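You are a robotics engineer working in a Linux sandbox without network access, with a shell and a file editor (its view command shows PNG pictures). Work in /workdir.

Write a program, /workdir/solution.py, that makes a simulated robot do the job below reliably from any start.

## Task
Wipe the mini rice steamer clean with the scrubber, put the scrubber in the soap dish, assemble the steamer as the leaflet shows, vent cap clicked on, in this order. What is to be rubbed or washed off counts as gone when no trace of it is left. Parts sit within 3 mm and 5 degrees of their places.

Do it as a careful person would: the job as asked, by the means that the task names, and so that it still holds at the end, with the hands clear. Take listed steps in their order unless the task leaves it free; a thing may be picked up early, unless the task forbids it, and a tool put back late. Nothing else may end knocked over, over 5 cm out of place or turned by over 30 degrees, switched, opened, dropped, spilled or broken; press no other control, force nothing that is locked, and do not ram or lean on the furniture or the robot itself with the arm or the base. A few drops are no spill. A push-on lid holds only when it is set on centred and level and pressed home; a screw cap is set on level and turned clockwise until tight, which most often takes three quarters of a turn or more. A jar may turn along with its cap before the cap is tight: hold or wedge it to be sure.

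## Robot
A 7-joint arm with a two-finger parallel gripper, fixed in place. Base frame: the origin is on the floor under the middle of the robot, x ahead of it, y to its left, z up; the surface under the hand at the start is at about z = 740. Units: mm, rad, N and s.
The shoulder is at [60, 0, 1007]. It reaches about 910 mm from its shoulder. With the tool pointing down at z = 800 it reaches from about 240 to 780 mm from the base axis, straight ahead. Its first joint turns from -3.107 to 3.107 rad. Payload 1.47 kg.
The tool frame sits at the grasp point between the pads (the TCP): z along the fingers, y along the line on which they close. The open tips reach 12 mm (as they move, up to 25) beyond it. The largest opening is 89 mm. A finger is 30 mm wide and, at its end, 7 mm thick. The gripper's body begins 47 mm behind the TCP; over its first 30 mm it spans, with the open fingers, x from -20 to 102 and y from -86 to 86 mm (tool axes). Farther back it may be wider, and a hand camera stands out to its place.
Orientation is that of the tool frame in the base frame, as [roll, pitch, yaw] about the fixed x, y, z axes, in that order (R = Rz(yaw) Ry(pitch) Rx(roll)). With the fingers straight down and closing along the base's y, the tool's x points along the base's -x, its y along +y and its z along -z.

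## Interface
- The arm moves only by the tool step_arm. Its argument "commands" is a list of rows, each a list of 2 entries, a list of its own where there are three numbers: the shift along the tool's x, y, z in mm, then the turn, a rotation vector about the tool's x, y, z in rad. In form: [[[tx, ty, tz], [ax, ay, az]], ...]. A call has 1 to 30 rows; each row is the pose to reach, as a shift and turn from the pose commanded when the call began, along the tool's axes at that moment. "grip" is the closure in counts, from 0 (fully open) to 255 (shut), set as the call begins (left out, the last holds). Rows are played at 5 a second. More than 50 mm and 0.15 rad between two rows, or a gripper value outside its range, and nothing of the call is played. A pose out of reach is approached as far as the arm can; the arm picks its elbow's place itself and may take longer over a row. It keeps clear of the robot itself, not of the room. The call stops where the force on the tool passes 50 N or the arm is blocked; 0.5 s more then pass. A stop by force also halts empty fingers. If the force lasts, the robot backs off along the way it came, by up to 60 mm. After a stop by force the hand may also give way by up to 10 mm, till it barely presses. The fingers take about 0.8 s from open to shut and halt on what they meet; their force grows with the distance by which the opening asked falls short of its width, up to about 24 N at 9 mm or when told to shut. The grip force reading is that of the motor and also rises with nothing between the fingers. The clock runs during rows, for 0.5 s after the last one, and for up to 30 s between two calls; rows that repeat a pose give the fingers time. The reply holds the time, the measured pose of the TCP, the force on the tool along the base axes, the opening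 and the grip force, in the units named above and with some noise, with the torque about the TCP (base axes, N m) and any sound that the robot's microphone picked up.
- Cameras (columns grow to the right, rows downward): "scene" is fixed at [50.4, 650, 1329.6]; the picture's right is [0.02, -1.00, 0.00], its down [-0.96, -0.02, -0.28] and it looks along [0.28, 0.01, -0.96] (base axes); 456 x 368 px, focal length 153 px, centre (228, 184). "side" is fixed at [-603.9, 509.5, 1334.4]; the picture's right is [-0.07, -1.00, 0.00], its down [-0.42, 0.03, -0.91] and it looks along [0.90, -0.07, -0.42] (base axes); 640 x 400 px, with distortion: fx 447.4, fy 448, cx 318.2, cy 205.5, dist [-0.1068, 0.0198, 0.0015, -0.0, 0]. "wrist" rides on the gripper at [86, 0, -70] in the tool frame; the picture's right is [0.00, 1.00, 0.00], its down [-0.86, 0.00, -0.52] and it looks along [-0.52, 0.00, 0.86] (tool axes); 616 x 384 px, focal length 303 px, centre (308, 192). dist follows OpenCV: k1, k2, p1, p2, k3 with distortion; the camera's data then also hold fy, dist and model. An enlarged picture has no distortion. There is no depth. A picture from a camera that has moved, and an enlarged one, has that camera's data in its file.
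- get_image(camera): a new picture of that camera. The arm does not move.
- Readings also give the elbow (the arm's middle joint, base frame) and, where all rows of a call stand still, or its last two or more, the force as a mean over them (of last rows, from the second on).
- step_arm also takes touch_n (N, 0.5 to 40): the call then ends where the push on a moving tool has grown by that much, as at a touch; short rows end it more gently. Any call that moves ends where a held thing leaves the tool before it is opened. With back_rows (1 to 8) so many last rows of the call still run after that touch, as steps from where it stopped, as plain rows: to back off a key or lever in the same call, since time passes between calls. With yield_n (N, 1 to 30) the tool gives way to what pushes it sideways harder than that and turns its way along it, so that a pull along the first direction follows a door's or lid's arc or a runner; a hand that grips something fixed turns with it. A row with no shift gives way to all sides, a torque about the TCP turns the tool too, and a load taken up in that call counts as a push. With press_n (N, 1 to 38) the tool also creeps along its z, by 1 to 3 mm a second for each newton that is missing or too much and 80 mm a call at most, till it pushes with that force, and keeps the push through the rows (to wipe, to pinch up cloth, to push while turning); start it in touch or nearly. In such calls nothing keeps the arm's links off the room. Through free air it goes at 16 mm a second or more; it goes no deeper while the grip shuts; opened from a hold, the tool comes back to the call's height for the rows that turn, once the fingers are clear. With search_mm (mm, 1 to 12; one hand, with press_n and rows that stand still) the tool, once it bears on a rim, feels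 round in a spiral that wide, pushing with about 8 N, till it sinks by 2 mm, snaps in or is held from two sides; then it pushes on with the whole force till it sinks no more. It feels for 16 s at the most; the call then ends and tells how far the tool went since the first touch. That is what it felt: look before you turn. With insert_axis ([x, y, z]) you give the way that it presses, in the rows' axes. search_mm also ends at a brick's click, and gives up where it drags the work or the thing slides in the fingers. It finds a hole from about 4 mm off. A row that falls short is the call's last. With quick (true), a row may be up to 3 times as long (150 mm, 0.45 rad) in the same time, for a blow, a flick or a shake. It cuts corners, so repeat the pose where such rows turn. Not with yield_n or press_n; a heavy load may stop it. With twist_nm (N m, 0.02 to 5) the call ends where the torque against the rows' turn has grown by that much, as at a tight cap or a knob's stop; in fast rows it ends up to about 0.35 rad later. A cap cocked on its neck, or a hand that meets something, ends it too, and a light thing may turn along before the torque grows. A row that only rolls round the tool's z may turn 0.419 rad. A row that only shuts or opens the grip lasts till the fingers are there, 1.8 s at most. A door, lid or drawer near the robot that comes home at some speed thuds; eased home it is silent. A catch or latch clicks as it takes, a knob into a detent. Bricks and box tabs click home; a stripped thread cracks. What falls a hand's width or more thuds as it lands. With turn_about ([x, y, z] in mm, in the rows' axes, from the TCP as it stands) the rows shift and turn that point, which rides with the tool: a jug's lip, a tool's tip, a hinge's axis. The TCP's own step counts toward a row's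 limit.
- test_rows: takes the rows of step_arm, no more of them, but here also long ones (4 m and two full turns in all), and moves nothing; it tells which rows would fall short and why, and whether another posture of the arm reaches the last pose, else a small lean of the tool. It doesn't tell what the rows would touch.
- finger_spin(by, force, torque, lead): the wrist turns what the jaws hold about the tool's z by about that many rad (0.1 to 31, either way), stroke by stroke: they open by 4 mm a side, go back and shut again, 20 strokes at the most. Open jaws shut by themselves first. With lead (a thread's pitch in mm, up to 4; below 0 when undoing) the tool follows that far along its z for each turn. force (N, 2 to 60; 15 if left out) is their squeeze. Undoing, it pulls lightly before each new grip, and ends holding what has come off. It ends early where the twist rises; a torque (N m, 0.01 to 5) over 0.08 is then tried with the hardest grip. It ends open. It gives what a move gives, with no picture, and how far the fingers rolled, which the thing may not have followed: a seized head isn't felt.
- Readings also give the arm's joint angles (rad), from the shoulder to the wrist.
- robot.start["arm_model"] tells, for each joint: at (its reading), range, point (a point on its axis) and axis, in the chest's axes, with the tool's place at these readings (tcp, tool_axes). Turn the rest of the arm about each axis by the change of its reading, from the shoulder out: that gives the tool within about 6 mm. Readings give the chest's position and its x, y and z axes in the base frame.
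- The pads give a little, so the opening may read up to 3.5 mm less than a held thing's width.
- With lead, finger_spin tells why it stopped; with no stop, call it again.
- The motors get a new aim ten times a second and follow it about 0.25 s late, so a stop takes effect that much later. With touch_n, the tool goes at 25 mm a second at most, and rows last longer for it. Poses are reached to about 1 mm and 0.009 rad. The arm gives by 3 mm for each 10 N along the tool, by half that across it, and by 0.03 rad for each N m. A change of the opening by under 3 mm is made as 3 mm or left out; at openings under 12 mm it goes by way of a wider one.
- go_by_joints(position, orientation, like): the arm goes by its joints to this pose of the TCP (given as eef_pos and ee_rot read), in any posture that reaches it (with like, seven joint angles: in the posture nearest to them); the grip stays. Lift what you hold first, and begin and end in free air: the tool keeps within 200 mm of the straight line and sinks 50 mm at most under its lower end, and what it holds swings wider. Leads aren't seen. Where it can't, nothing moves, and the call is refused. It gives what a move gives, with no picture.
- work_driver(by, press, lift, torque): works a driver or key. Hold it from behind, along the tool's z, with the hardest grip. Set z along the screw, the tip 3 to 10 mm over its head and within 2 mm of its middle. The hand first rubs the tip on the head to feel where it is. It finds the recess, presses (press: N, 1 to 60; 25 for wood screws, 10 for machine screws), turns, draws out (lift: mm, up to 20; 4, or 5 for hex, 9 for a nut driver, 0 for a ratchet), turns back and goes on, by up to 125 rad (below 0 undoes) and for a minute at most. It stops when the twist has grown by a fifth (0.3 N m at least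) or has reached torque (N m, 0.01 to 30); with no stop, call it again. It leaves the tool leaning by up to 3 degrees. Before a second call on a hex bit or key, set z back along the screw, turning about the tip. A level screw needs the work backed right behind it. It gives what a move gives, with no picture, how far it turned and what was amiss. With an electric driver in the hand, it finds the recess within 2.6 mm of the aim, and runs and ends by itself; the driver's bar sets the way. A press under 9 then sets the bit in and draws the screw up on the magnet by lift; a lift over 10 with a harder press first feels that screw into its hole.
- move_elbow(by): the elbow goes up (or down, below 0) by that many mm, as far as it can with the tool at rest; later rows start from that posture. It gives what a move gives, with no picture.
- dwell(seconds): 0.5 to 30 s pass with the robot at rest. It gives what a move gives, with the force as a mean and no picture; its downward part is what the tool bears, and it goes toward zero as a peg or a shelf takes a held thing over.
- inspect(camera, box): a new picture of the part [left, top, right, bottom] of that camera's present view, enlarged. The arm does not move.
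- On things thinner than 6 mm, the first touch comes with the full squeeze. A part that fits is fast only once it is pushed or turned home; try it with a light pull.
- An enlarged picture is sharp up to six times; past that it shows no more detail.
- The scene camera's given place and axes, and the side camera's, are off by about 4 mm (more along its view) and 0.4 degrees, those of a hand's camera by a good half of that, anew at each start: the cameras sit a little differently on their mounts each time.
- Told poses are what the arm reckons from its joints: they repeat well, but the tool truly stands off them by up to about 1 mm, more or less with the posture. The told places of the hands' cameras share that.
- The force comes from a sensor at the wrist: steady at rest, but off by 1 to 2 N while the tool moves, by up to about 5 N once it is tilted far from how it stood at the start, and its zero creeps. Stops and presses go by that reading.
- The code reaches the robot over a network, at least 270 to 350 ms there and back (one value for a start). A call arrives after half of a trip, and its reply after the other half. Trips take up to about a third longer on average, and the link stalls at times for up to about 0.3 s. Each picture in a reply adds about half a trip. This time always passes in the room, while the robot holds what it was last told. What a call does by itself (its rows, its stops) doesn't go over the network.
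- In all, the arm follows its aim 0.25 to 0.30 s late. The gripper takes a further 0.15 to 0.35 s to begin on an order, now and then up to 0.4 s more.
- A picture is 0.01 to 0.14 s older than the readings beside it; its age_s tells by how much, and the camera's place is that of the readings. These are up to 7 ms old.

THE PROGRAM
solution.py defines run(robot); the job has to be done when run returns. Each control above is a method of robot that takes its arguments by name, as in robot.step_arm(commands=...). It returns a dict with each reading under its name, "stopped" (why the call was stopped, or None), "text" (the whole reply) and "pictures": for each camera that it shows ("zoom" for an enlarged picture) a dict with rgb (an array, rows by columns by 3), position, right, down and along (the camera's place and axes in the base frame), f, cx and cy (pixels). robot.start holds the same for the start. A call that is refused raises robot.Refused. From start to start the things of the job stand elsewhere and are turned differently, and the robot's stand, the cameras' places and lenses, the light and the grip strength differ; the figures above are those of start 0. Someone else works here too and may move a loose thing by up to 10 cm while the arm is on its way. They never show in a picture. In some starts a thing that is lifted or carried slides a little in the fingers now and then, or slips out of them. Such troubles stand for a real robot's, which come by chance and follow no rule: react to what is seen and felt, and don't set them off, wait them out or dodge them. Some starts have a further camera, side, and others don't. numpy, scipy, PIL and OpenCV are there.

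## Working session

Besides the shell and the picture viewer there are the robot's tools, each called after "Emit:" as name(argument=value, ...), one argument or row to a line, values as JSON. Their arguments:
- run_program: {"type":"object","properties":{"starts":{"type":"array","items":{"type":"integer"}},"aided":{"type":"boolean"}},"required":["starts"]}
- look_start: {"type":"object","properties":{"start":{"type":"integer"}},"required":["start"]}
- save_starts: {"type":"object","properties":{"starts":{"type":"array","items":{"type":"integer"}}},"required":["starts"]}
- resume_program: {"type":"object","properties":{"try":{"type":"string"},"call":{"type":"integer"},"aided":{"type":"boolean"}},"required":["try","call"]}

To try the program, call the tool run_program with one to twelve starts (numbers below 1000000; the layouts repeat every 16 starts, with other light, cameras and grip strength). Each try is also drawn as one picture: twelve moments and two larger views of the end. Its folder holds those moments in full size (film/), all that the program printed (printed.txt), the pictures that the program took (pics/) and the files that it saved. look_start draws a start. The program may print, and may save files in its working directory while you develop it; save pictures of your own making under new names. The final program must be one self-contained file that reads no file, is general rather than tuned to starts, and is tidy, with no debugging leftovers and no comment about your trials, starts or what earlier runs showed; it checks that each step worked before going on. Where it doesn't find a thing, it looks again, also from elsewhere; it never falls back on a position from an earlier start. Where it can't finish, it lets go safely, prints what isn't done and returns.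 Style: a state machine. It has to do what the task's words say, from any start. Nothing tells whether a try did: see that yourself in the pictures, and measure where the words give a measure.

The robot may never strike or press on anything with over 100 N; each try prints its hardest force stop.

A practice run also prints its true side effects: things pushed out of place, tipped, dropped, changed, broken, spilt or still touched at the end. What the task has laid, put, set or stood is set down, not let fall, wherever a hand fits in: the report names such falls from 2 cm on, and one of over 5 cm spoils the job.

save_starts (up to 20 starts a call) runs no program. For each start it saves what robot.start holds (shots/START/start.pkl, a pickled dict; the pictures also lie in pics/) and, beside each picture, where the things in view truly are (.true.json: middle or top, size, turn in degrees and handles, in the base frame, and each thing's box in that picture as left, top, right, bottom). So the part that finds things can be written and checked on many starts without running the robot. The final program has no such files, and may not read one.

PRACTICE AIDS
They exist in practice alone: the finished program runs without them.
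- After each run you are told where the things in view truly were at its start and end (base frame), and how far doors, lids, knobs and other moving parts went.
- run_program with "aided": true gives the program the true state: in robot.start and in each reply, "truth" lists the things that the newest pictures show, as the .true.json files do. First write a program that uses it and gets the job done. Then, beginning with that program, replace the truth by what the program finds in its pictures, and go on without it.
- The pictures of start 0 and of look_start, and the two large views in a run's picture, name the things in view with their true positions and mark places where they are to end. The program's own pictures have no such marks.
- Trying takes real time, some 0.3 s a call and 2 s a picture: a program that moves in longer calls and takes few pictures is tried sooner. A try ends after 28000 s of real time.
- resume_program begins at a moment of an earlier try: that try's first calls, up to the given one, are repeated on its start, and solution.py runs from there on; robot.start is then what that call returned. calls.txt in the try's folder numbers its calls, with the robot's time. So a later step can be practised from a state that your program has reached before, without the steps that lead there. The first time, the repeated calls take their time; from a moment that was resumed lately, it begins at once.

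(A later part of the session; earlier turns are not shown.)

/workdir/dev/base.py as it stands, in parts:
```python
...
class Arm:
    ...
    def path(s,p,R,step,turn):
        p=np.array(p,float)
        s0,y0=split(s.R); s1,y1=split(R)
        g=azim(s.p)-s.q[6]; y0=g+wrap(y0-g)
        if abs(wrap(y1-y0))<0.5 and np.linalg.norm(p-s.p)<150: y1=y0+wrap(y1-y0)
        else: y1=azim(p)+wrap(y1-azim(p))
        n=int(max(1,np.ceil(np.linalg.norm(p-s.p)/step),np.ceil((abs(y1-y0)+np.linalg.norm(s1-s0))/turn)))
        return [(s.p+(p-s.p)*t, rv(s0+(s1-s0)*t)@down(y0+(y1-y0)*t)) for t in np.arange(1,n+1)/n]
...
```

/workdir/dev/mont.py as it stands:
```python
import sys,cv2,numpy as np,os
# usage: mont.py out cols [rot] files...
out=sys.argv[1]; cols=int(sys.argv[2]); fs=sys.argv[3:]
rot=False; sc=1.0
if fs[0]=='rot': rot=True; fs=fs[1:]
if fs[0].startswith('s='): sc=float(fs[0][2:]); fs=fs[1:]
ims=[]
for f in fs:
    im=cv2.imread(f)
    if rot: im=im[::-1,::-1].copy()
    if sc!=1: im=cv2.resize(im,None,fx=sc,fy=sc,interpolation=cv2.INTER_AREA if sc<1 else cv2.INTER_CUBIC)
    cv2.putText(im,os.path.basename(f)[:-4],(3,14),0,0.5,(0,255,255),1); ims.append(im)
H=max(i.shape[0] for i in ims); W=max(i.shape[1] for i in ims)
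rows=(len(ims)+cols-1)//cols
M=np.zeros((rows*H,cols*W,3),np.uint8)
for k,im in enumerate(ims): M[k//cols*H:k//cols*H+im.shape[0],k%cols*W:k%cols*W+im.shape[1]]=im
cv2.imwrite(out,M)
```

Emit:
run_program(
  starts=[1],
)

```text
start 1: the program ran to its end; ended at 182 s after 120 calls; force stops 0; side effects: none; picture: runs/004_start1/film.png
truly, at the start (base frame, mm): scrubber middle [549.0, 252.0, 809.0], turned 85.0 degrees; mini rice steamer middle [470.0, 65.0, 812.0], turned -90.0 degrees; wand dish top [277.0, 95.0, 744.0], turned 52.0 degrees; mini steamer pot middle [322.0, 321.0, 787.0], turned 85.0 degrees; steam basket middle [330.0, -294.0, 761.0], turned 90.0 degrees; sealing ring middle [511.0, -198.0, 752.0], turned 90.0 degrees; mini steamer lid middle [500.0, 401.0, 776.0], turned 23.0 degrees; steam valve middle [368.0, 457.0, 754.0], turned 85.0 degrees; drip cup middle [286.0, -38.0, 764.0], turned -147.0 degrees; paddle holder middle [289.0, 461.0, 771.0], turned -20.0 degrees; mini rice paddle middle [511.0, -338.0, 750.0], turned 39.0 degrees; vent cap middle [373.0, -174.0, 757.0], turned 90.0 degrees
truly, at the end (base frame, mm): scrubber middle [549.0, 252.0, 809.0], turned 85.0 degrees; mini rice steamer middle [470.0, 65.0, 812.0], turned -90.0 degrees; wand dish top [277.0, 95.0, 744.0], turned 52.0 degrees; mini steamer pot middle [322.0, 321.0, 787.0], turned 85.0 degrees; steam basket middle [330.0, -294.0, 761.0], turned 90.0 degrees; sealing ring middle [511.0, -198.0, 752.0], turned 90.0 degrees; mini steamer lid middle [500.0, 401.0, 776.0], turned 23.0 degrees; steam valve middle [368.0, 457.0, 754.0], turned 85.0 degrees; drip cup middle [286.0, -38.0, 764.0], turned -147.0 degrees; paddle holder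 middle [289.0, 461.0, 771.0], turned -20.0 degrees; mini rice paddle middle [511.0, -338.0, 750.0], turned 39.0 degrees; vent cap middle [373.0, -174.0, 757.0], turned 90.0 degrees; soap dish middle [277.0, 95.0, 747.0], turned 52.0 degrees; dish tray middle [428.0, -239.0, 746.0], turned -90.0 degrees; dish tray middle [422.0, 367.0, 746.0], turned -95.0 degrees
.028 stopped in row 8: the arm was blocked; the commanded pose is now the measured one F [0.3, 0.2, -0.1] T [-0.03, 0.04, 0.02] gap 88.9 q [ 1.382 -0.721 -2.059  1.204 -0.278  1.881  0.824]
move [ 330.  -444.4  894.4] -> [ 335.3 -423.5  946.4] dR 0.031 stopped in row 3: the arm was blocked; the commanded pose is now the measured one F [0.2, 0.0, 0.1] T [-0.01, 0.03, 0.03] gap 88.9 q [ 1.325 -0.775 -2.058  1.401 -0.326  1.695  0.812]
move [ 335.3 -423.5 1020. ] -> [ 334.9 -424.1 1019.6] dR 0.004 None F [-0.1, -0.1, -0.4] T [0.03, 0.01, 0.0] gap 88.9 q [ 1.375 -0.745 -2.03   1.208 -0.297  1.881  0.831]
move [ 479.2 -263.1 1020. ] -> [ 478.4 -262.9 1020.3] dR 0.003 None F [-0.3, 0.4, -0.4] T [-0.06, -0.02, 0.01] gap 88.9 q [ 1.819 -0.77  -1.894  1.239 -0.513  1.96   0.532]
move [ 479.2 -263.1  899. ] -> [ 479.3 -262.6  899.1] dR 0.005 None F [-0.3, 0.5, 0.4] T [-0.09, -0.05, 0.01] gap 88.9 q [ 1.751 -0.855 -1.958  1.515 -0.581  1.674  0.557]
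move [ 479.3 -262.6 1020. ] -> [ 479.4 -261.8 1019.5] dR 0.005 None F [-0.5, 0.5, -0.1] T [-0.07, -0.06, 0.0] gap 88.9 q [ 1.819 -0.763 -1.901  1.246 -0.506  1.951  0.529]
move [ 286.    -1.2 1020. ] -> [ 285.4   -1.5 1019.9] dR 0.006 None F [-0.6, 0.5, -0.4] T [-0.1, -0.08, 0.04] gap 88.9 q [ 0.635 -0.771 -0.08   2.564 -0.511  1.662  2.194]
move [286.   -1.2 925. ] -> [285.   -1.3 925.4] dR 0.011 None F [-0.4, 0.4, -0.4] T [-0.1, -0.08, 0.02] gap 88.9 q [ 0.628 -0.702 -0.134  2.782 -0.552  1.396  2.295]
move [ 285.    -1.3 1020. ] -> [ 2.8510e+02 -5.0000e-01  1.0204e+03] dR 0.002 None F [-0.6, 0.6, -0.4] T [-0.12, -0.07, 0.05] gap 88.9 q [ 0.646 -0.768 -0.093  2.557 -0.506  1.669  2.185]
move [ 261.5 -176.8 1020. ] -> [ 261.5 -177.3 1019.6] dR 0.004 None F [0.3, 0.3, -0.2] T [-0.05, 0.04, 0.02] gap 88.9 q [ 0.499 -1.203 -0.895  2.349 -0.503  1.703  1.698]
move [ 261.5 -176.8  930.4] -> [ 262.3 -176.5  930.9] dR 0.002 None F [0.5, 0.3, 0.0] T [-0.06, 0.06, 0.01] gap 88.9 q [ 0.449 -1.262 -1.079  2.545 -0.672  1.538  1.67 ]
move [ 262.3 -176.5 1020. ] -> [ 261.6 -176.2 1020.2] dR 0.009 None F [-0.2, 0.8, -0.3] T [-0.09, -0.04, -0.03] gap 88.9 q [ 0.496 -1.206 -0.888  2.354 -0.504  1.698  1.698]
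move [ 277.    58.2 1020. ] -> [ 277.4   58.  1019.7] dR 0.001 None F [0.3, 0.1, -0.2] T [-0.01, 0.03, 0.01] gap 88.9 q [ 1.26  -1.745 -0.794  2.641 -0.585  1.642 -0.613]
move [277.   58.2 940. ] -> [276.8  58.5 940.8] dR 0.005 None F [0.0, 0.1, 0.1] T [-0.03, 0.02, 0.0] gap 88.9 q [ 0.979 -1.688 -1.035  2.834 -0.675  1.475 -0.829]
```

```bash
cd /workdir; grep -n -B1 -A0 "stopped" runs/004_start1/printed.txt | cut -c1-330; cd runs/004_start1; python3 ../../dev/mont.py ../../v/a.png 3 rot L?.png st_top*.png st_rail*.png st_rim.png
```

```text
68-move [ 329.9 -256.5 1020. ] -> [ 329.5 -256.5 1019.5] dR 0.005 None F [-0.3, 0.6, -0.7] T [-0.12, -0.04, 0.03] gap 88.9 q [ 0.065 -0.667 -0.459  2.515 -0.869  1.192  1.56 ]
69:move [ 330.  -444.4 1020. ] -> [ 331.9 -425.5 1023.6] dR 0.028 stopped in row 8: the arm was blocked; the commanded pose is now the measured one F [0.3, 0.2, -0.1] T [-0.03, 0.04, 0.02] gap 88.9 q [ 1.382 -0.721 -2.059  1.204 -0.278  1.881  0.824]
70:move [ 330.  -444.4  894.4] -> [ 335.3 -423.5  946.4] dR 0.031 stopped in row 3: the arm was blocked; the commanded pose is now the measured one F [0.2, 0.0, 0.1] T [-0.01, 0.03, 0.03] gap 88.9 q [ 1.325 -0.775 -2.058  1.401 -0.326  1.695  0.812]
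```

View /workdir/v/a.png

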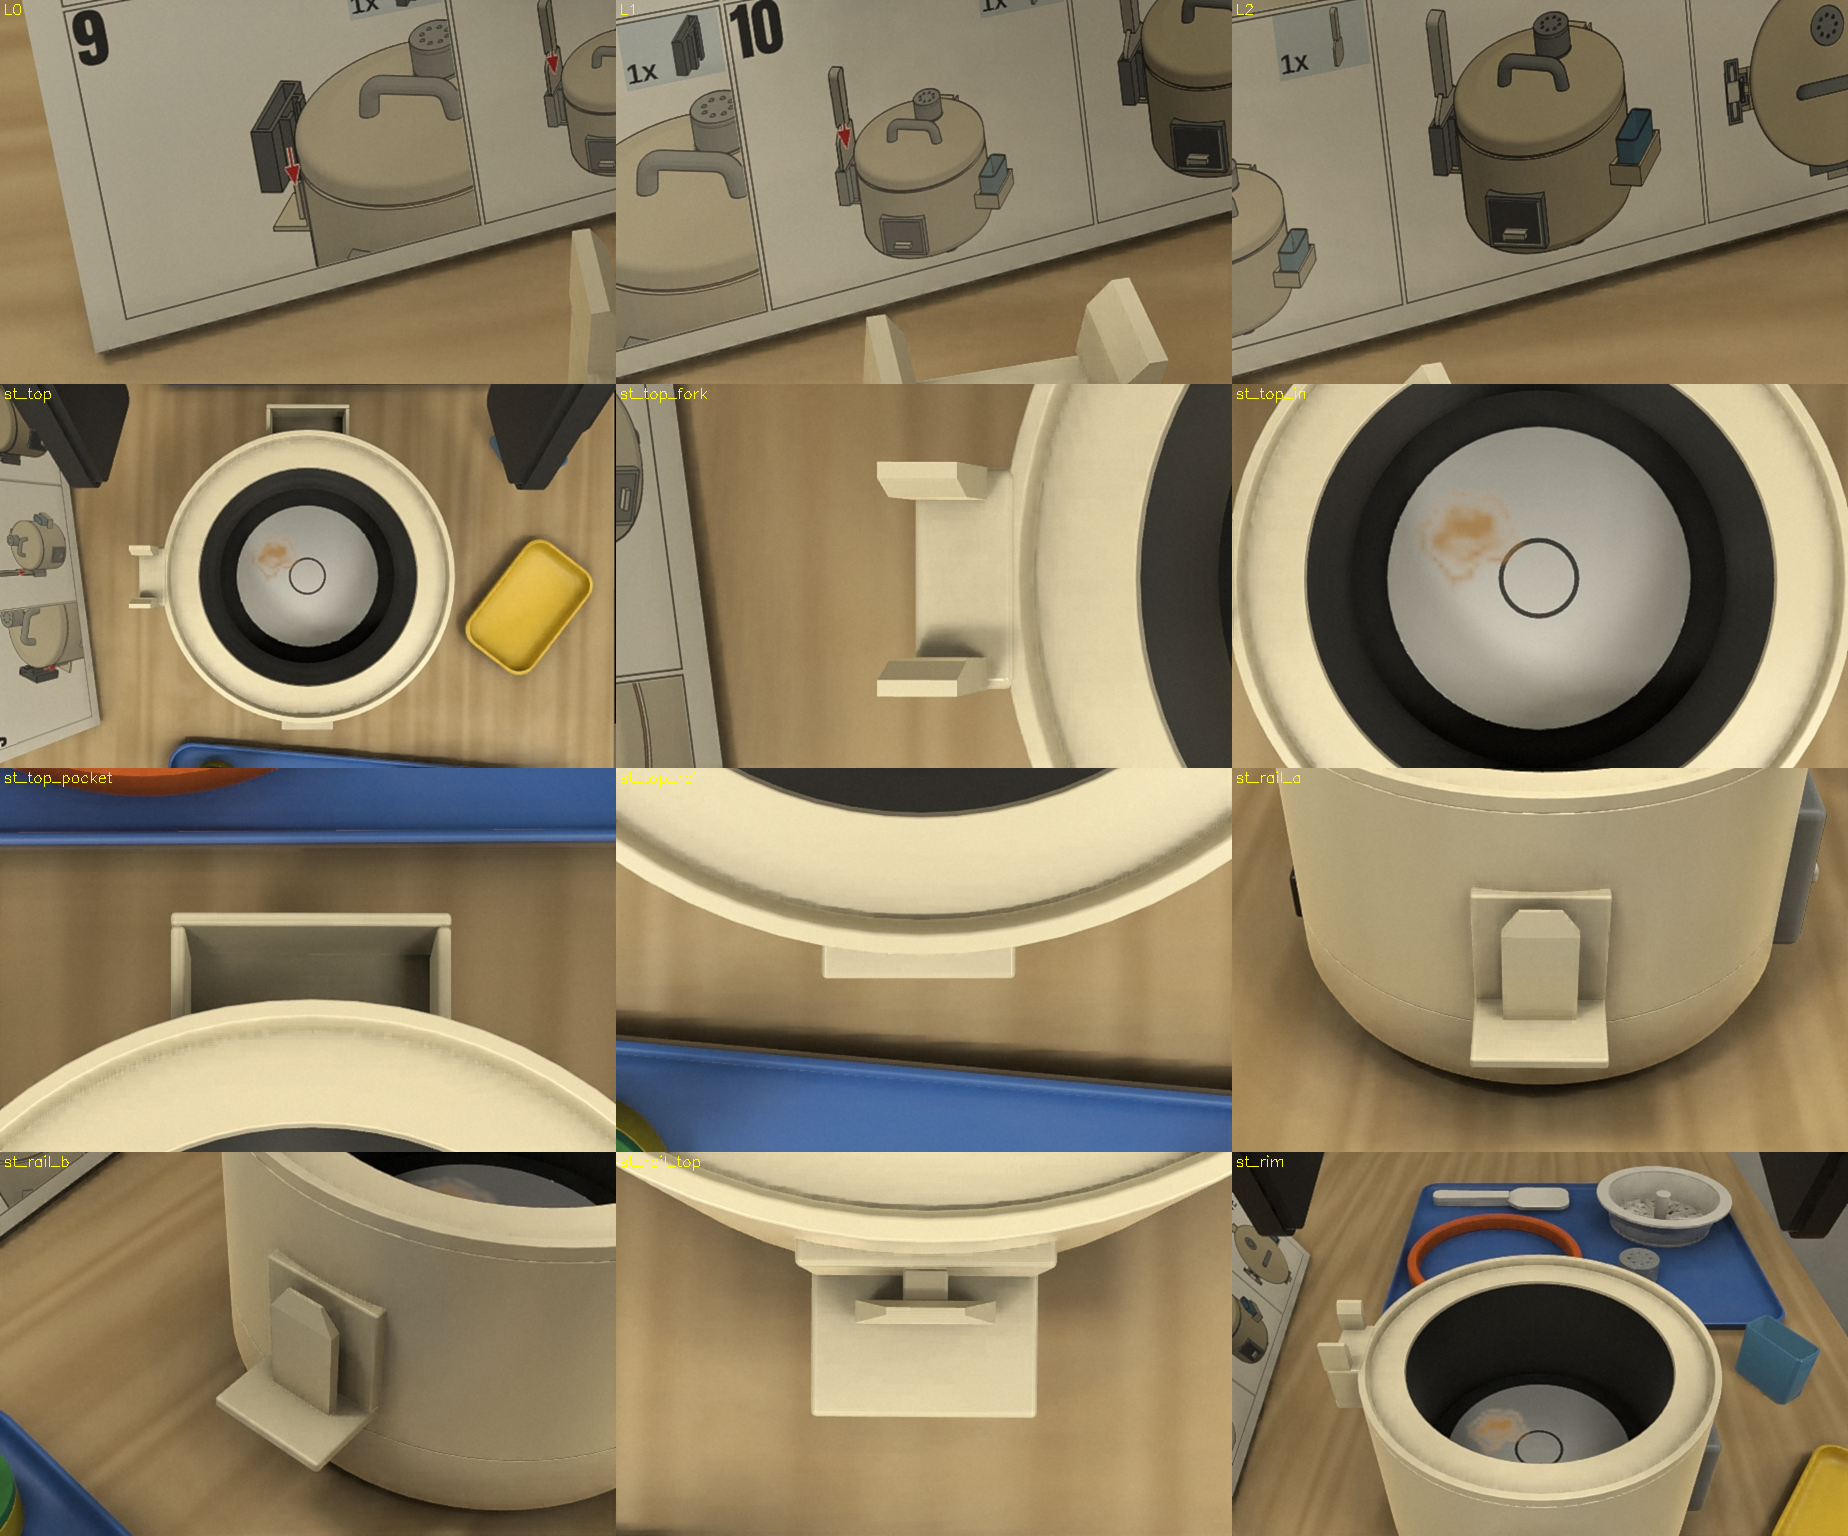

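```bash
cd /workdir/runs/004_start1; python3 ../../dev/mont.py ../../v/a.png 3 rot lid*.png valve_a.png holder*.png pot*.png scrub_a.png st_fork.png;  python3 ../../dev/mont.py ../../v/b.png 3 rot st_pocket*.png ring*.png paddle*.png basket*.png cap_a.png cup*.png dish.png
```

```text
(no output)
```

View /workdir/v/a.png

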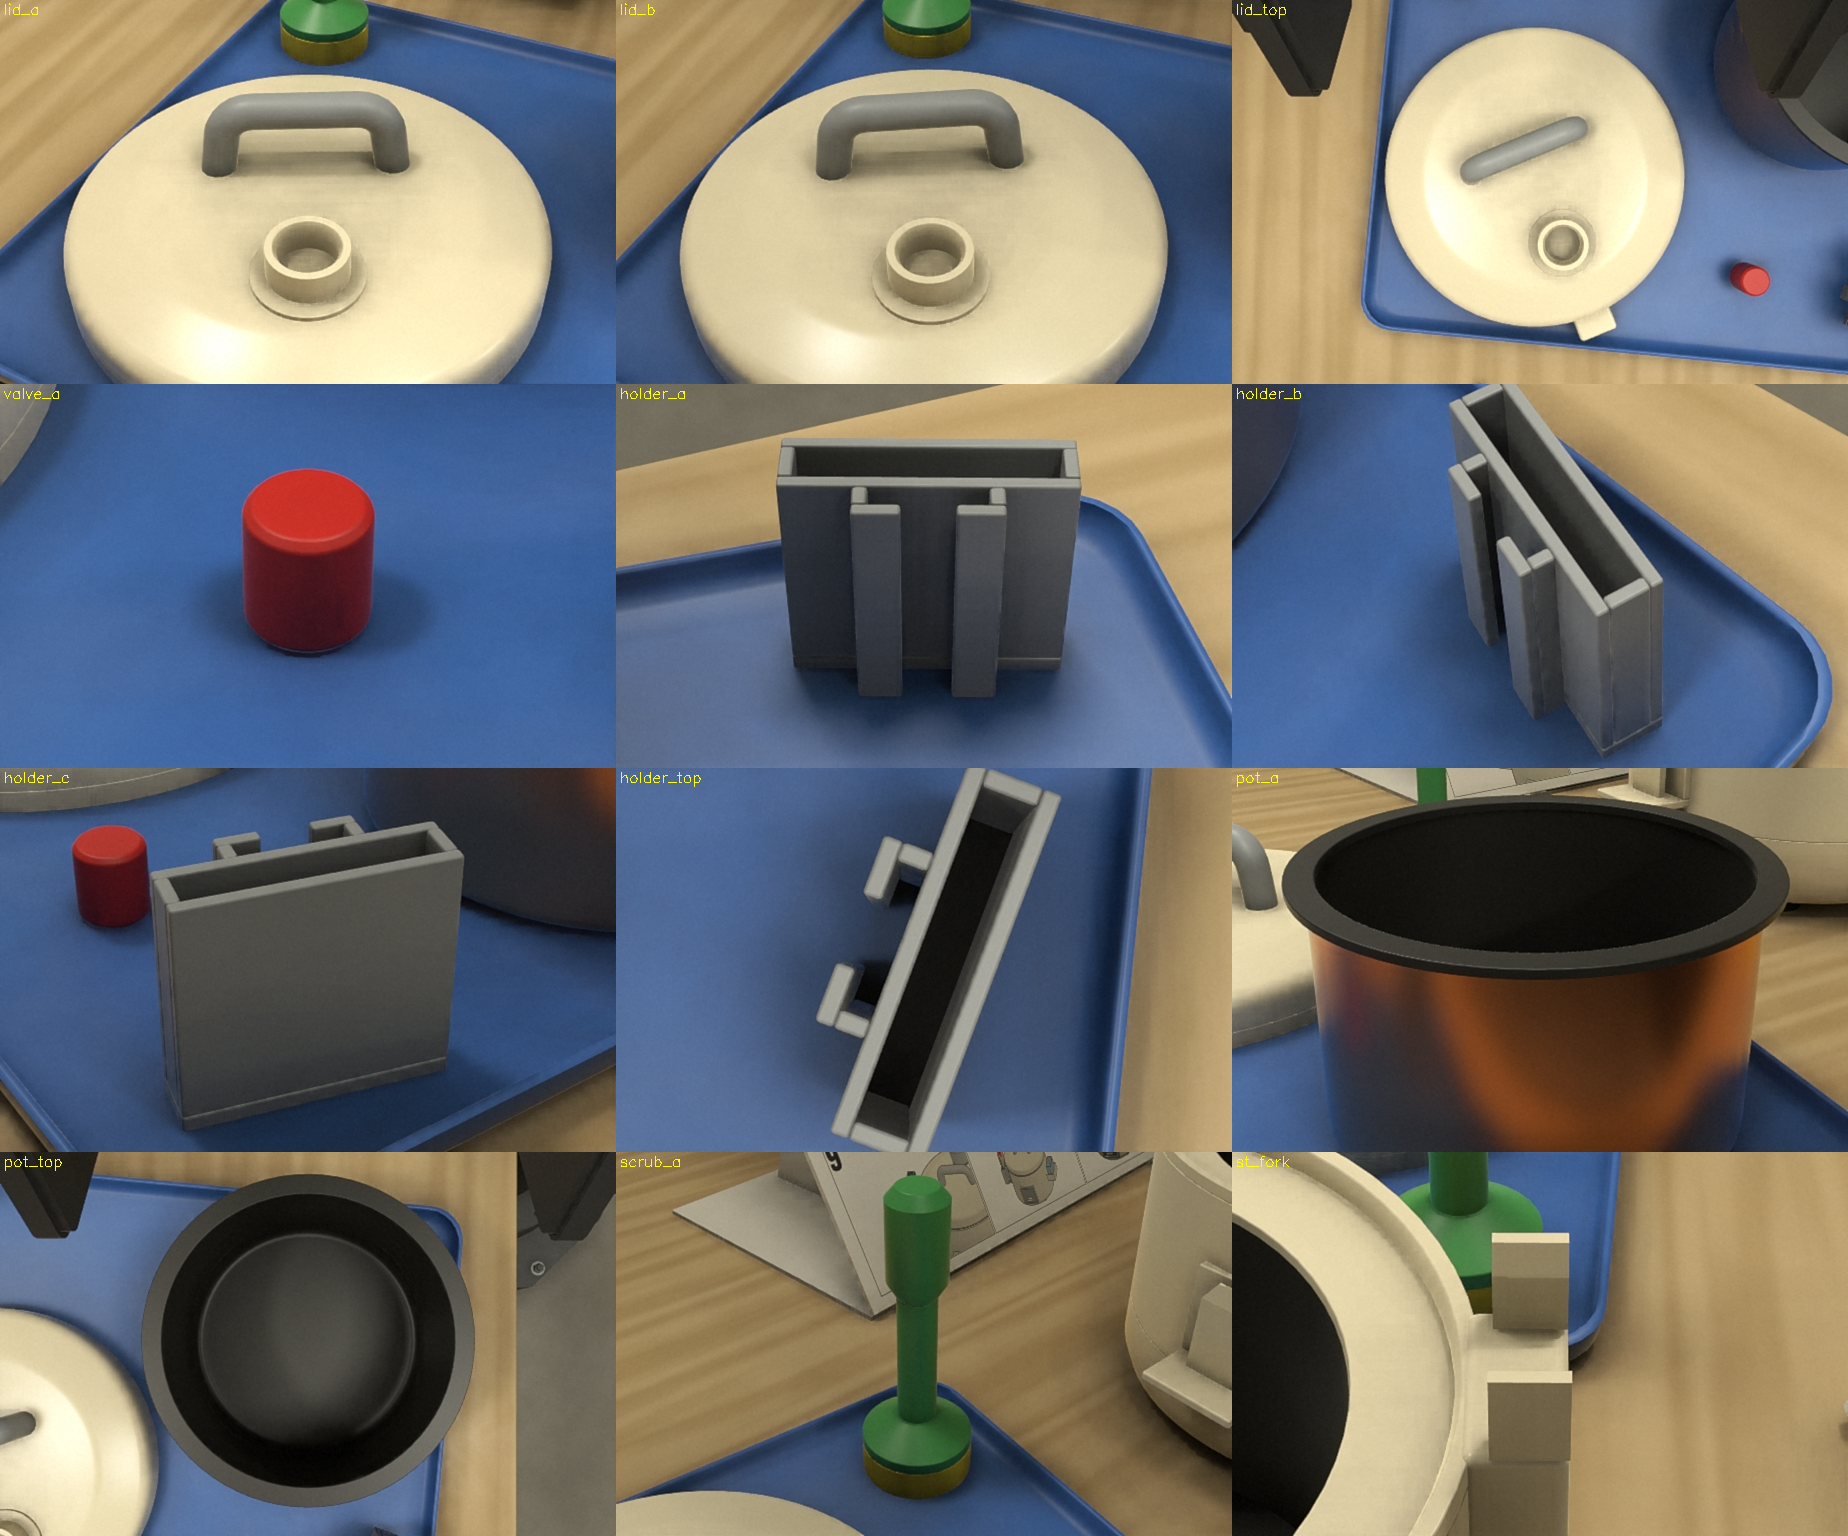

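View /workdir/v/b.png

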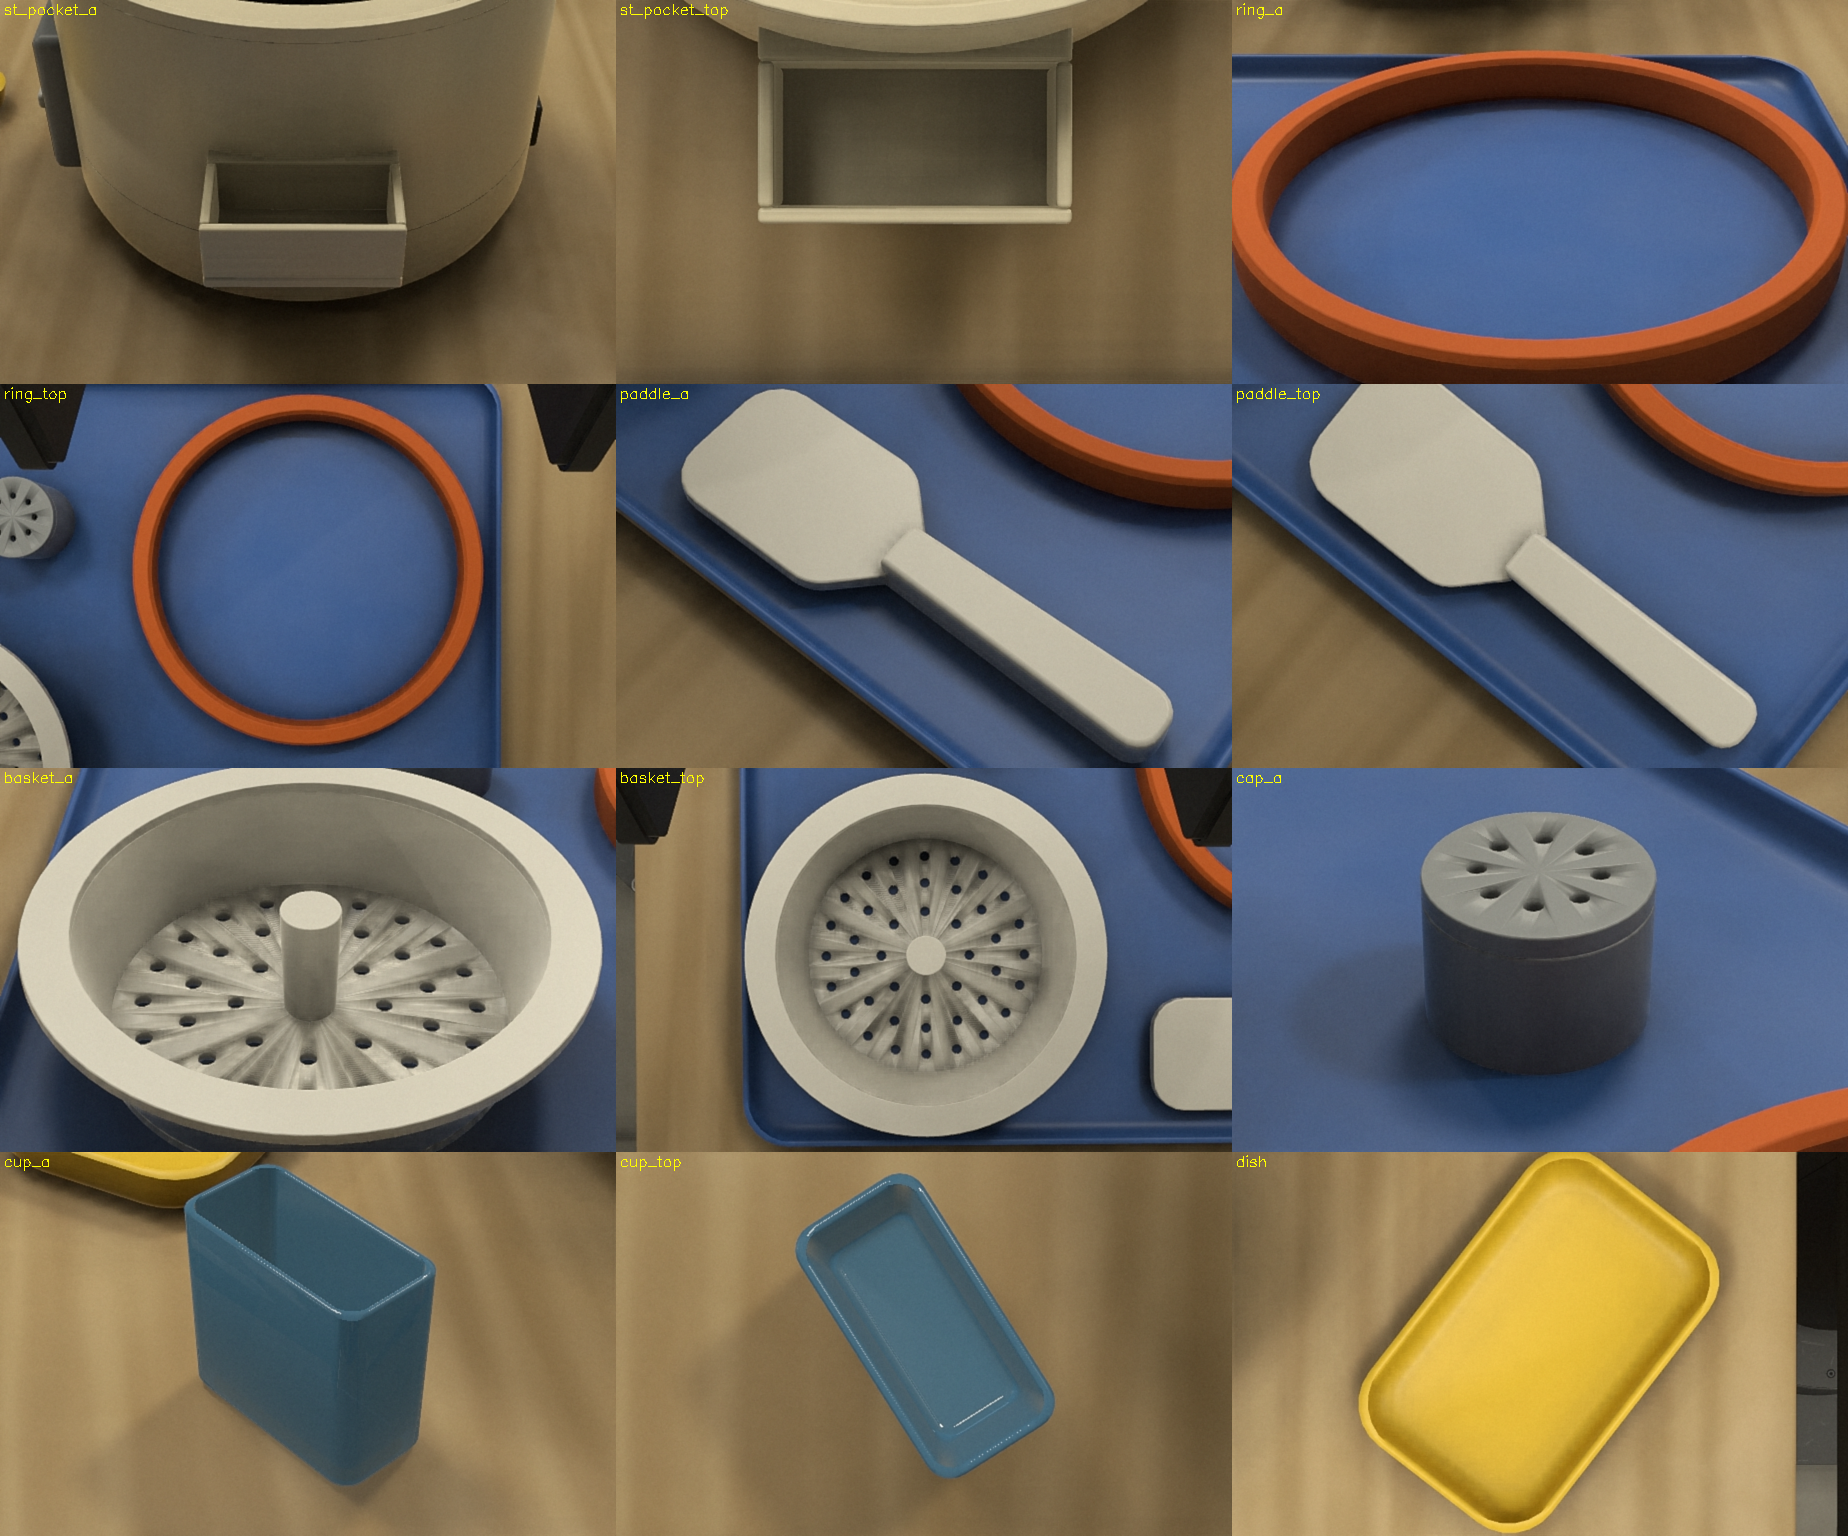

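```bash
cd /workdir; sed -n 1,40p runs/004_start1/printed.txt | sed 's/F \[.*gap 88.9//' | cut -c1-200; python3 - <<'EOF'
import pickle,numpy as np
from scipy.spatial.transform import Rotation as Rot
np.set_printoptions(precision=4,suppress=True)
for s in range(16):
    d=pickle.load(open(f'/workdir/shots/{s}/start.pkl','rb'))
    R=Rot.from_euler('xyz',d['ee_rot']).as_matrix(); w=d['pictures']['wrist']
    Rc=R.T@np.array([w['right'],w['down'],w['along']]).T
    print(s,R.T@(w['position']-d['eef_pos']),Rc[:,0],Rc[:,2],d['joint angles'])
EOF
```

```text
move [599.3  88.3 979.2] -> [599.5  87.7 979.1] dR 0.006 None  q [ 0.585  0.009 -0.386  2.135 -0.248  0.63  -2.597]
move [ 599.5   87.7 1020. ] -> [ 598.2   88.  1019.3] dR 0.004 None  q [ 0.585 -0.04  -0.374  2.068 -0.248  0.738 -2.609]
move [ 470.    28.2 1065. ] -> [ 470.6   28.9 1065.2] dR 0.007 None  q [ 0.398 -0.232 -0.557  2.042  0.426  1.393 -1.803]
move [ 470.   135.2 1020. ] -> [ 469.7  135.1 1020.2] dR 0.003 None  q [ 0.489 -0.229 -0.396  2.201  0.503  1.147 -1.682]
move [470.  135.2 985. ] -> [469.8 134.8 985.2] dR 0.004 None  q [ 0.492 -0.195 -0.401  2.267  0.541  1.068 -1.749]
move [ 469.8  134.8 1020. ] -> [ 469.6  134.9 1019.3] dR 0.004 None  q [ 0.483 -0.229 -0.391  2.201  0.504  1.148 -1.686]
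move [ 470.  286. 1020.] -> [ 470.8  285.7 1020.5] dR 0.009 None  q [ 0.712  0.251  0.014  1.562 -0.243  1.548 -0.806]
move [470.  286.  967.1] -> [469.5 285.4 967.5] dR 0.005 None  q [ 0.775  0.271 -0.061  1.686 -0.232  1.412 -0.796]
move [ 469.5  285.4 1020. ] -> [ 469.8  286.  1020.2] dR 0.004 None  q [ 0.773  0.255 -0.052  1.559 -0.234  1.553 -0.824]
move [ 402.7  248.2 1020. ] -> [ 402.4  248.3 1019.5] dR 0.002 None  q [ 0.766 -0.182 -0.014  2.096 -0.255  1.251 -1.431]
move [402.7 248.2 976.8] -> [402.6 248.5 977.9] dR 0.003 None  q [ 0.759 -0.154 -0.012  2.189 -0.267  1.134 -1.403]
move [ 402.6  248.5 1020. ] -> [ 402.5  248.4 1018.6] dR 0.003 None  q [ 0.757 -0.182 -0.007  2.1   -0.253  1.246 -1.433]
move [ 470.   190.7 1023.5] -> [ 470.7  190.5 1024.6] dR 0.005 None  q [ 0.642  0.051 -0.068  1.812 -0.271  1.468 -0.939]
move [ 500.   364.2 1020. ] -> [ 499.3  364.2 1019.7] dR 0.007 None  q [ 0.569  0.108 -0.026  1.888  0.583  0.935 -1.335]
move [500.  364.2 975. ] -> [499.7 364.1 974.5] dR 0.007 None  q [ 0.562  0.152 -0.01   1.958  0.646  0.84  -1.415]
move [ 499.7  364.1 1020. ] -> [ 499.   363.8 1020.1] dR 0.006 None  q [ 0.557  0.105 -0.016  1.894  0.593  0.93  -1.342]
move [ 445.9  528.6 1020. ] -> [ 453.1  505.3 1019.9] dR 0.151 None  q [ 1.025  1.005 -0.063  0.361 -0.206  1.902 -0.984]
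move [445.9 528.6 922. ] -> [448.2 519.5 954.3] dR 0.052 None  q [ 1.101  1.075 -0.211  0.443 -0.138  1.822 -0.993]
move [ 448.2  519.5 1020. ] -> [448.  518.5 957.4] dR 0.003 None  q [ 1.1    1.077 -0.213  0.429 -0.134  1.833 -0.997]
move [ 627.6  455.1 1020. ] -> [448.9 516.7 958.3] dR 1.541 None  q [ 1.091  1.08  -0.211  0.419 -0.126  1.841 -0.984]
move [627.6 455.1 922. ] -> [453.3 512.6 956.8] dR 1.492 None  q [ 1.07   1.108 -0.215  0.367 -0.105  1.866 -0.953]
move [ 453.3  512.6 1020. ] -> [453.4 511.8 960. ] dR 0.002 None  q [ 1.07   1.107 -0.213  0.361 -0.106  1.873 -0.955]
move [ 368.  552. 1020.] -> [448.  513.3 962.2] dR 0.301 None  q [ 1.082  1.084 -0.218  0.398 -0.099  1.864 -0.927]
move [368.  552.  881.8] -> [367.9 551.2 883.1] dR 0.006 None  q [ 1.196  1.044 -0.209  0.677  0.019  1.719 -0.511]
move [ 367.9  551.2 1020. ] -> [368.1 550.5 916.8] dR 0.005 None  q [ 1.161  1.136 -0.183  0.407  0.005  1.89  -0.517]
move [ 289.   424.2 1020. ] -> [ 287.7  424.1 1019.3] dR 0.005 None  q [ 1.194 -0.291 -0.19   2.365  0.393  0.63  -0.836]
move [289.  424.2 915. ] -> [289.9 424.9 916. ] dR 0.007 None  q [ 1.293 -0.11  -0.25   2.482  0.724  0.37  -1.168]
move [ 289.9  424.9 1020. ] -> [ 289.3  424.2 1019.1] dR 0.002 None  q [ 1.23  -0.288 -0.227  2.363  0.387  0.627 -0.843]
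move [ 380.8  427.6 1020. ] -> [ 381.5  428.2 1019.5] dR 0.007 None  q [ 1.033  0.278 -0.241  1.545  0.288  1.435  1.1  ]
move [380.8 427.6 924.8] -> [380.5 427.8 925.6] dR 0.009 None  q [ 1.082  0.335 -0.283  1.737  0.337  1.208  1.012]
move [ 380.5  427.8 1020. ] -> [ 379.5  426.8 1018.7] dR 0.005 None  q [ 1.065  0.272 -0.276  1.555  0.297  1.435  1.082]
move [ 330.8  575.8 1020. ] -> [ 348.7  521.5 1020.2] dR 0.577 None  q [ 1.059  0.977 -0.073  0.372  0.108  2.066  0.394]
move [330.8 575.8 905.5] -> [ 346.7  524.  1009.7] dR 0.529 None  q [ 1.063  0.946 -0.035  0.463  0.063  2.019  0.358]
move [ 346.7  524.  1020. ] -> [ 345.6  524.9 1011.4] dR 0.003 None  q [ 1.065  0.962 -0.033  0.428  0.065  2.035  0.361]
move [ 195.4  539.5 1020. ] -> [ 196.2  538.  1021.1] dR 0.004 None  q [ 1.279  0.487  0.281  1.253 -0.45   1.679 -0.892]
move [195.4 539.5 905.5] -> [194.9 540.2 905.8] dR 0.002 None  q [ 1.251  0.541  0.281  1.497 -0.48   1.407 -0.78 ]
move [ 194.9  540.2 1020. ] -> [ 194.3  539.8 1019.5] dR 0.003 None  q [ 1.271  0.496  0.3    1.248 -0.461  1.682 -0.88 ]
move [ 322.   284.2 1020. ] -> [ 321.8  284.1 1021.3] dR 0.005 None  q [ 0.946 -0.599 -0.278  2.559  0.347  0.833 -1.077]
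move [322.  284.2 975. ] -> [322.  283.5 974.4] dR 0.005 None  q [ 0.976 -0.546 -0.309  2.651  0.396  0.7   -1.155]
move [ 322.   283.5 1020. ] -> [ 321.8  283.8 1020.5] dR 0.007 None  q [ 0.944 -0.593 -0.278  2.557  0.354  0.836 -1.082]
0 [ 86.9006  -0.9197 -70.8004] [-0.0007  1.      0.0003] [-0.5187 -0.0006  0.855 ] [1.021, -0.419, -0.307, 1.812, -0.126, 1.73, -2.423]
1 [ 85.2631  -1.0512 -70.7713] [-0.0001  1.      0.0007] [-0.5164 -0.0006  0.8563] [0.822, -0.239, -0.141, 1.658, -0.033, 1.721, -2.464]
2 [ 86.7003   0.4905 -70.5997] [ 0.0025  1.     -0.0003] [-0.5167  0.0016  0.8562] [-0.403, -0.14, -0.342, 1.564, -0.047, 1.709, 2.393]
3 [ 86.6999  -0.3641 -70.6999] [-0.0001  1.     -0.0022] [-0.5162  0.0019  0.8565] [1.48, -0.288, 0.009, 1.915, 0.002, 1.515, -1.653]
4 [ 84.1997   0.5788 -70.8998] [-0.0011  1.      0.0003] [-0.5181 -0.001   0.8553] [1.344, -0.344, -0.002, 1.899, -0.002, 1.585, -1.798]
5 [ 83.9999   0.3053 -71.0001] [-0.      1.      0.0014] [-0.5165 -0.0013  0.8563] [1.761, -0.641, -1.002, 1.703, -0.541, 1.785, -2.405]
6 [ 84.6991   0.6768 -70.6996] [0.     1.     0.0011] [-0.5181 -0.0009  0.8553] [-1.379, -0.895, 0.754, 1.89, 0.606, 1.92, 2.525]
7 [ 86.4008  -0.4336 -70.8002] [-0.0003  1.     -0.0004] [-0.518   0.0001  0.8554] [-0.632, -0.147, 0.049, 1.735, 0.007, 1.553, 2.555]
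8 [ 86.5582   0.5933 -70.8736] [-0.0015  1.     -0.0002] [-0.5158 -0.0006  0.8567] [1.04, -0.642, -0.267, 1.936, -0.164, 1.827, -2.36]
9 [ 85.0005   1.1234 -70.9007] [-0.0011  1.     -0.0014] [-0.5179  0.0007  0.8555] [1.557, -0.25, 0.01, 1.862, 0.002, 1.529, -1.574]
10 [ 85.8006  -1.0779 -70.6996] [-0.0002  1.     -0.001 ] [-0.5158  0.0007  0.8566] [1.203, -0.176, 0.009, 1.646, 0.002, 1.672, -1.93]
11 [ 86.0425  -1.1039 -70.9245] [-0.0004  1.     -0.0001] [-0.5167 -0.0002  0.8562] [1.176, -0.675, -0.393, 1.854, -0.257, 1.918, -2.367]
12 [ 84.7006  -1.008  -70.6006] [-0.0003  1.     -0.0001] [-0.5183 -0.      0.8552] [0.983, 0.117, 0.019, 1.391, -0.002, 1.634, -2.14]
13 [ 85.6995   1.1062 -70.5005] [-0.0006  1.     -0.0002] [-0.5166 -0.0002  0.8563] [-1.571, -0.689, 0.766, 1.707, 0.49, 1.929, 2.393]
14 [ 86.2985  -1.2205 -70.5971] [0.0014 1.     0.0001] [-0.5173  0.0007  0.8558] [1.503, -0.223, 0.005, 1.604, 0.002, 1.763, -1.634]
15 [ 86.6993  -1.0391 -70.5017] [ 0.0004  1.     -0.0003] [-0.5172  0.0004  0.8558] [1.127, -0.461, -0.435, 1.906, -0.188, 1.656, -2.424]
```

```bash
cd /workdir; cat > dev/meas.py <<'EOF'
import numpy as np, cv2, pickle, glob, os
from scipy.spatial.transform import Rotation as Rot
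from scipy.optimize import least_squares
np.set_printoptions(precision=2,suppress=True,linewidth=160)
def rv(v): return Rot.from_rotvec(v).as_matrix()
class V:
    def __init__(s,f):
        d=pickle.load(open(f,'rb')); s.d=d; s.name=os.path.basename(f)[:-4]
        s.R0=np.array([d['right'],d['down'],d['along']]).T; u,_,vt=np.linalg.svd(s.R0); s.R0=u@vt
        s.p0=np.array(d['position']); s.f,s.cx,s.cy=d['f'],d['cx']-.5,d['cy']-.5
        s.rgb=d['rgb']; s.im=cv2.GaussianBlur(d['rgb'].astype(np.float32),(0,0),0.8); s.cal(np.zeros(6))
    def cal(s,c): s.R=s.R0@rv(np.array(c[3:6])*1e-3); s.p=s.p0+s.R0@c[:3]; return s
    def pr(s,P):
        q=(np.asarray(P,float)-s.p)@s.R
        return q[...,:2]/q[...,2:]*s.f+[s.cx,s.cy]
    def ray(s,u,v): return s.R@np.array([(u-s.cx)/s.f,(v-s.cy)/s.f,1])
    def on(s,u,v,z): r=s.ray(u,v); return s.p+r*(z-s.p[2])/r[2]
    def search(s,uv,n,rng,thr=3):
        t=np.arange(-rng-1,rng+1.01,0.5); tg=n[:,::-1]*[1,-1]
        pr=0
        for k in(-1.5,0,1.5):
            g=(uv[:,None]+n[:,None]*t[None,:,None]+k*tg[:,None]).astype(np.float32)
            pr=pr+cv2.remap(s.im,g[...,0],g[...,1],cv2.INTER_LINEAR,borderMode=cv2.BORDER_REPLICATE)/3
        d=np.linalg.norm(pr[:,2:]-pr[:,:-2],axis=2); t=t[1:-1]
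        k=np.argmax(d[:,1:-1],1)+1; i=np.arange(len(k)); a,b,c=d[i,k-1],d[i,k],d[i,k+1]
        off=t[k]+0.5*np.clip(0.5*(a-c)/np.minimum(a-2*b+c,-1e-6),-1,1)
        h,w=s.im.shape[:2]
        ok=(b>thr)&(b>=a)&(b>=c)&(uv[:,0]>3)&(uv[:,0]<w-4)&(uv[:,1]>3)&(uv[:,1]<h-4)
        return off,ok
def circ(c,r,z,n=120,a0=0,a1=360):
    a=np.radians(np.linspace(a0,a1,n,endpoint=False))
    return np.c_[c[0]+r*np.cos(a),c[1]+r*np.sin(a),z+0*a],np.c_[-np.sin(a),np.cos(a),0*a]
def line(A,B,n=12):
    A,B=np.array(A,float),np.array(B,float); t=np.linspace(.12,.88,n)[:,None]
    return A+(B-A)*t,np.tile((B-A)/np.linalg.norm(B-A),(n,1))
def cat(L): return np.vstack([l[0] for l in L]),np.vstack([l[1] for l in L])
def fit(views,model,x,rngs=(12,8,5,3,2,2),prior=None):
    """model(x,view)->(P,T) and may calibrate the view"""
    x=np.array(x,float); x0=x.copy()
    for rng in rngs:
        C=[]
        for v in views:
            P,T=model(x,v); uv=v.pr(P); t=v.pr(P+T*.1)-uv; t/=np.linalg.norm(t,axis=1)[:,None]; n=t[:,::-1]*[1,-1]
            off,ok=v.search(uv,n,rng); C.append((ok,(uv+n*off[:,None])[ok],n[ok]))
        def res(x):
            r=[((v.pr(model(x,v)[0][ok]) if False else (lambda P:v.pr(P[ok]))(model(x,v)[0]))-q).__mul__(n).sum(1) for v,(ok,q,n) in zip(views,C)]
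            if prior is not None: r.append((x-x0)/prior)
            return np.concatenate(r)
        s=least_squares(res,x,loss='cauchy',f_scale=max(.4,rng/5)); x=s.x
    print('med res',np.median(np.abs(s.fun)),'n',len(s.fun))
    return x
def draw(views,model,x,out,cols=3):
    ims=[]
    for v in views:
        im=v.rgb[...,::-1].copy(); P,T=model(x,v)
        for u in v.pr(P):
            if np.abs(u).max()<3000: cv2.circle(im,tuple(np.round(u*16).astype(int)),12,(255,0,255),-1,cv2.LINE_AA,4)
        cv2.putText(im,v.name,(3,14),0,.5,(0,255,255),1)
        c=np.zeros((384,616,3),np.uint8); c[:im.shape[0],:im.shape[1]]=im[:384,:616]; ims.append(c)
    while len(ims)%cols: ims.append(ims[0]*0)
    cv2.imwrite(out,np.vstack([np.hstack(ims[i:i+cols]) for i in range(0,len(ims),cols)]))
def radial(v,c,z,r0,r1,a0=0,a1=360):
    r=np.arange(r0,r1,.1); a=np.radians(np.linspace(a0,a1,200))
    P=np.stack([c[0]+r[:,None]*np.cos(a),c[1]+r[:,None]*np.sin(a),z+0*r[:,None]*a],-1); g=v.pr(P).astype(np.float32)
    im=cv2.remap(v.im,g[...,0],g[...,1],cv2.INTER_LINEAR,borderValue=(np.nan,)*3)
    d=np.nanmedian(np.linalg.norm(im[2:]-im[:-2],axis=2),axis=1); r=r[1:-1]
    return [(round(r[i],1),round(float(d[i]),1)) for i in range(3,len(r)-3) if d[i]==d[i-3:i+4].max() and d[i]>1.0]
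EOF
cat > dev/m1.py <<'EOF'
from meas import *
D='/workdir/runs/004_start1/'
for n in ['st_top','st_rim','cup_a','pot_a']:
    v=V(D+n+'.pkl'); print(v.d['R'].T@(v.p0-v.d['p']), (v.d['R'].T@v.R0)[:,2]*1000)
v=V(D+'st_top.pkl')
print(v.on(307,191,868))
print(radial(v,v.on(307,191,868),868,5,100))
v=V(D+'st_top_in.pkl');print(radial(v,v.on(308,189,790),790,5,100))
EOF
cd dev; python3 m1.py 2>&1 | grep -v Warn
```

```text
[ 85.02   0.61 -70.97] [-518.49    0.93  855.08]
[ 84.97   0.1  -69.9 ] [-517.31    1.65  855.8 ]
[ 86.1    0.09 -71.23] [-513.52   -2.03  858.08]
[ 84.33  -0.79 -69.98] [-516.49    0.06  856.3 ]
[470.19  65.29 868.  ]
[(np.float64(9.8), 17.2), (np.float64(10.9), 19.9), (np.float64(27.1), 1.0), (np.float64(28.7), 1.0), (np.float64(43.6), 19.2), (np.float64(44.2), 19.4), (np.float64(53.8), 2.8), (np.float64(54.9), 1.9), (np.float64(68.2), 29.5), (np.float64(82.9), 2.9), (np.float64(85.6), 5.5), (np.float64(87.9), 12.3), (np.float64(91.3), 19.4)]
[(np.float64(12.9), 43.0), (np.float64(14.6), 42.4), (np.float64(55.3), 35.9), (np.float64(68.3), 2.6), (np.float64(70.0), 1.2), (np.float64(85.0), 29.2), (np.float64(85.7), 26.5), (np.float64(86.4), 22.6)]
```

```bash
cd /workdir/dev; cat > m1.py <<'EOF'
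from meas import *
D='/workdir/runs/004_start1/'
vs=[V(D+n+'.pkl') for n in ['st_top','st_top_in','st_rim','st_fork','st_top_fork','st_top_rail','st_rail_b']]
def model(x,v):
    c=x[:2]; v.cal(np.r_[x[12:18]])
    L=[circ(c,x[2],x[3])]
    if v.name in('st_top','st_top_in'): L+=[circ(c,x[4],x[5]),circ(c,x[6],x[5]+x[7],40)]
    if v.name=='st_rim': L+=[circ(c,x[4],x[5],40,200,340),circ(c,x[6],x[5]+x[7],20,200,340),circ(c,x[8],x[9],60,190,350)]
    if v.name in('st_top','st_top_in','st_top_fork','st_top_rail'): L+=[circ(c,x[8],x[9])]
    return cat(L)
for z in (860,):
    x=fit(vs,model,[470.2,65.3,70.2,860,56,785,14.8,0,93,864,0,0,0,0,0,0,0,0],rngs=(14,10,6,4,3,2,2),prior=np.r_[[100]*7,.01,[100]*4,[.01]*6])
    print(x)
draw(vs[:6],model,x,'../v/a.png')
EOF
python3 m1.py 2>&1 | grep -v Warn
```

```text
med res 0.20532135347719332 n 975
[470.45  65.38  69.55 860.1   55.86 786.14  13.01  -0.    91.51 867.64   0.    -0.     0.    -0.    -0.     0.    -0.    -0.  ]
```

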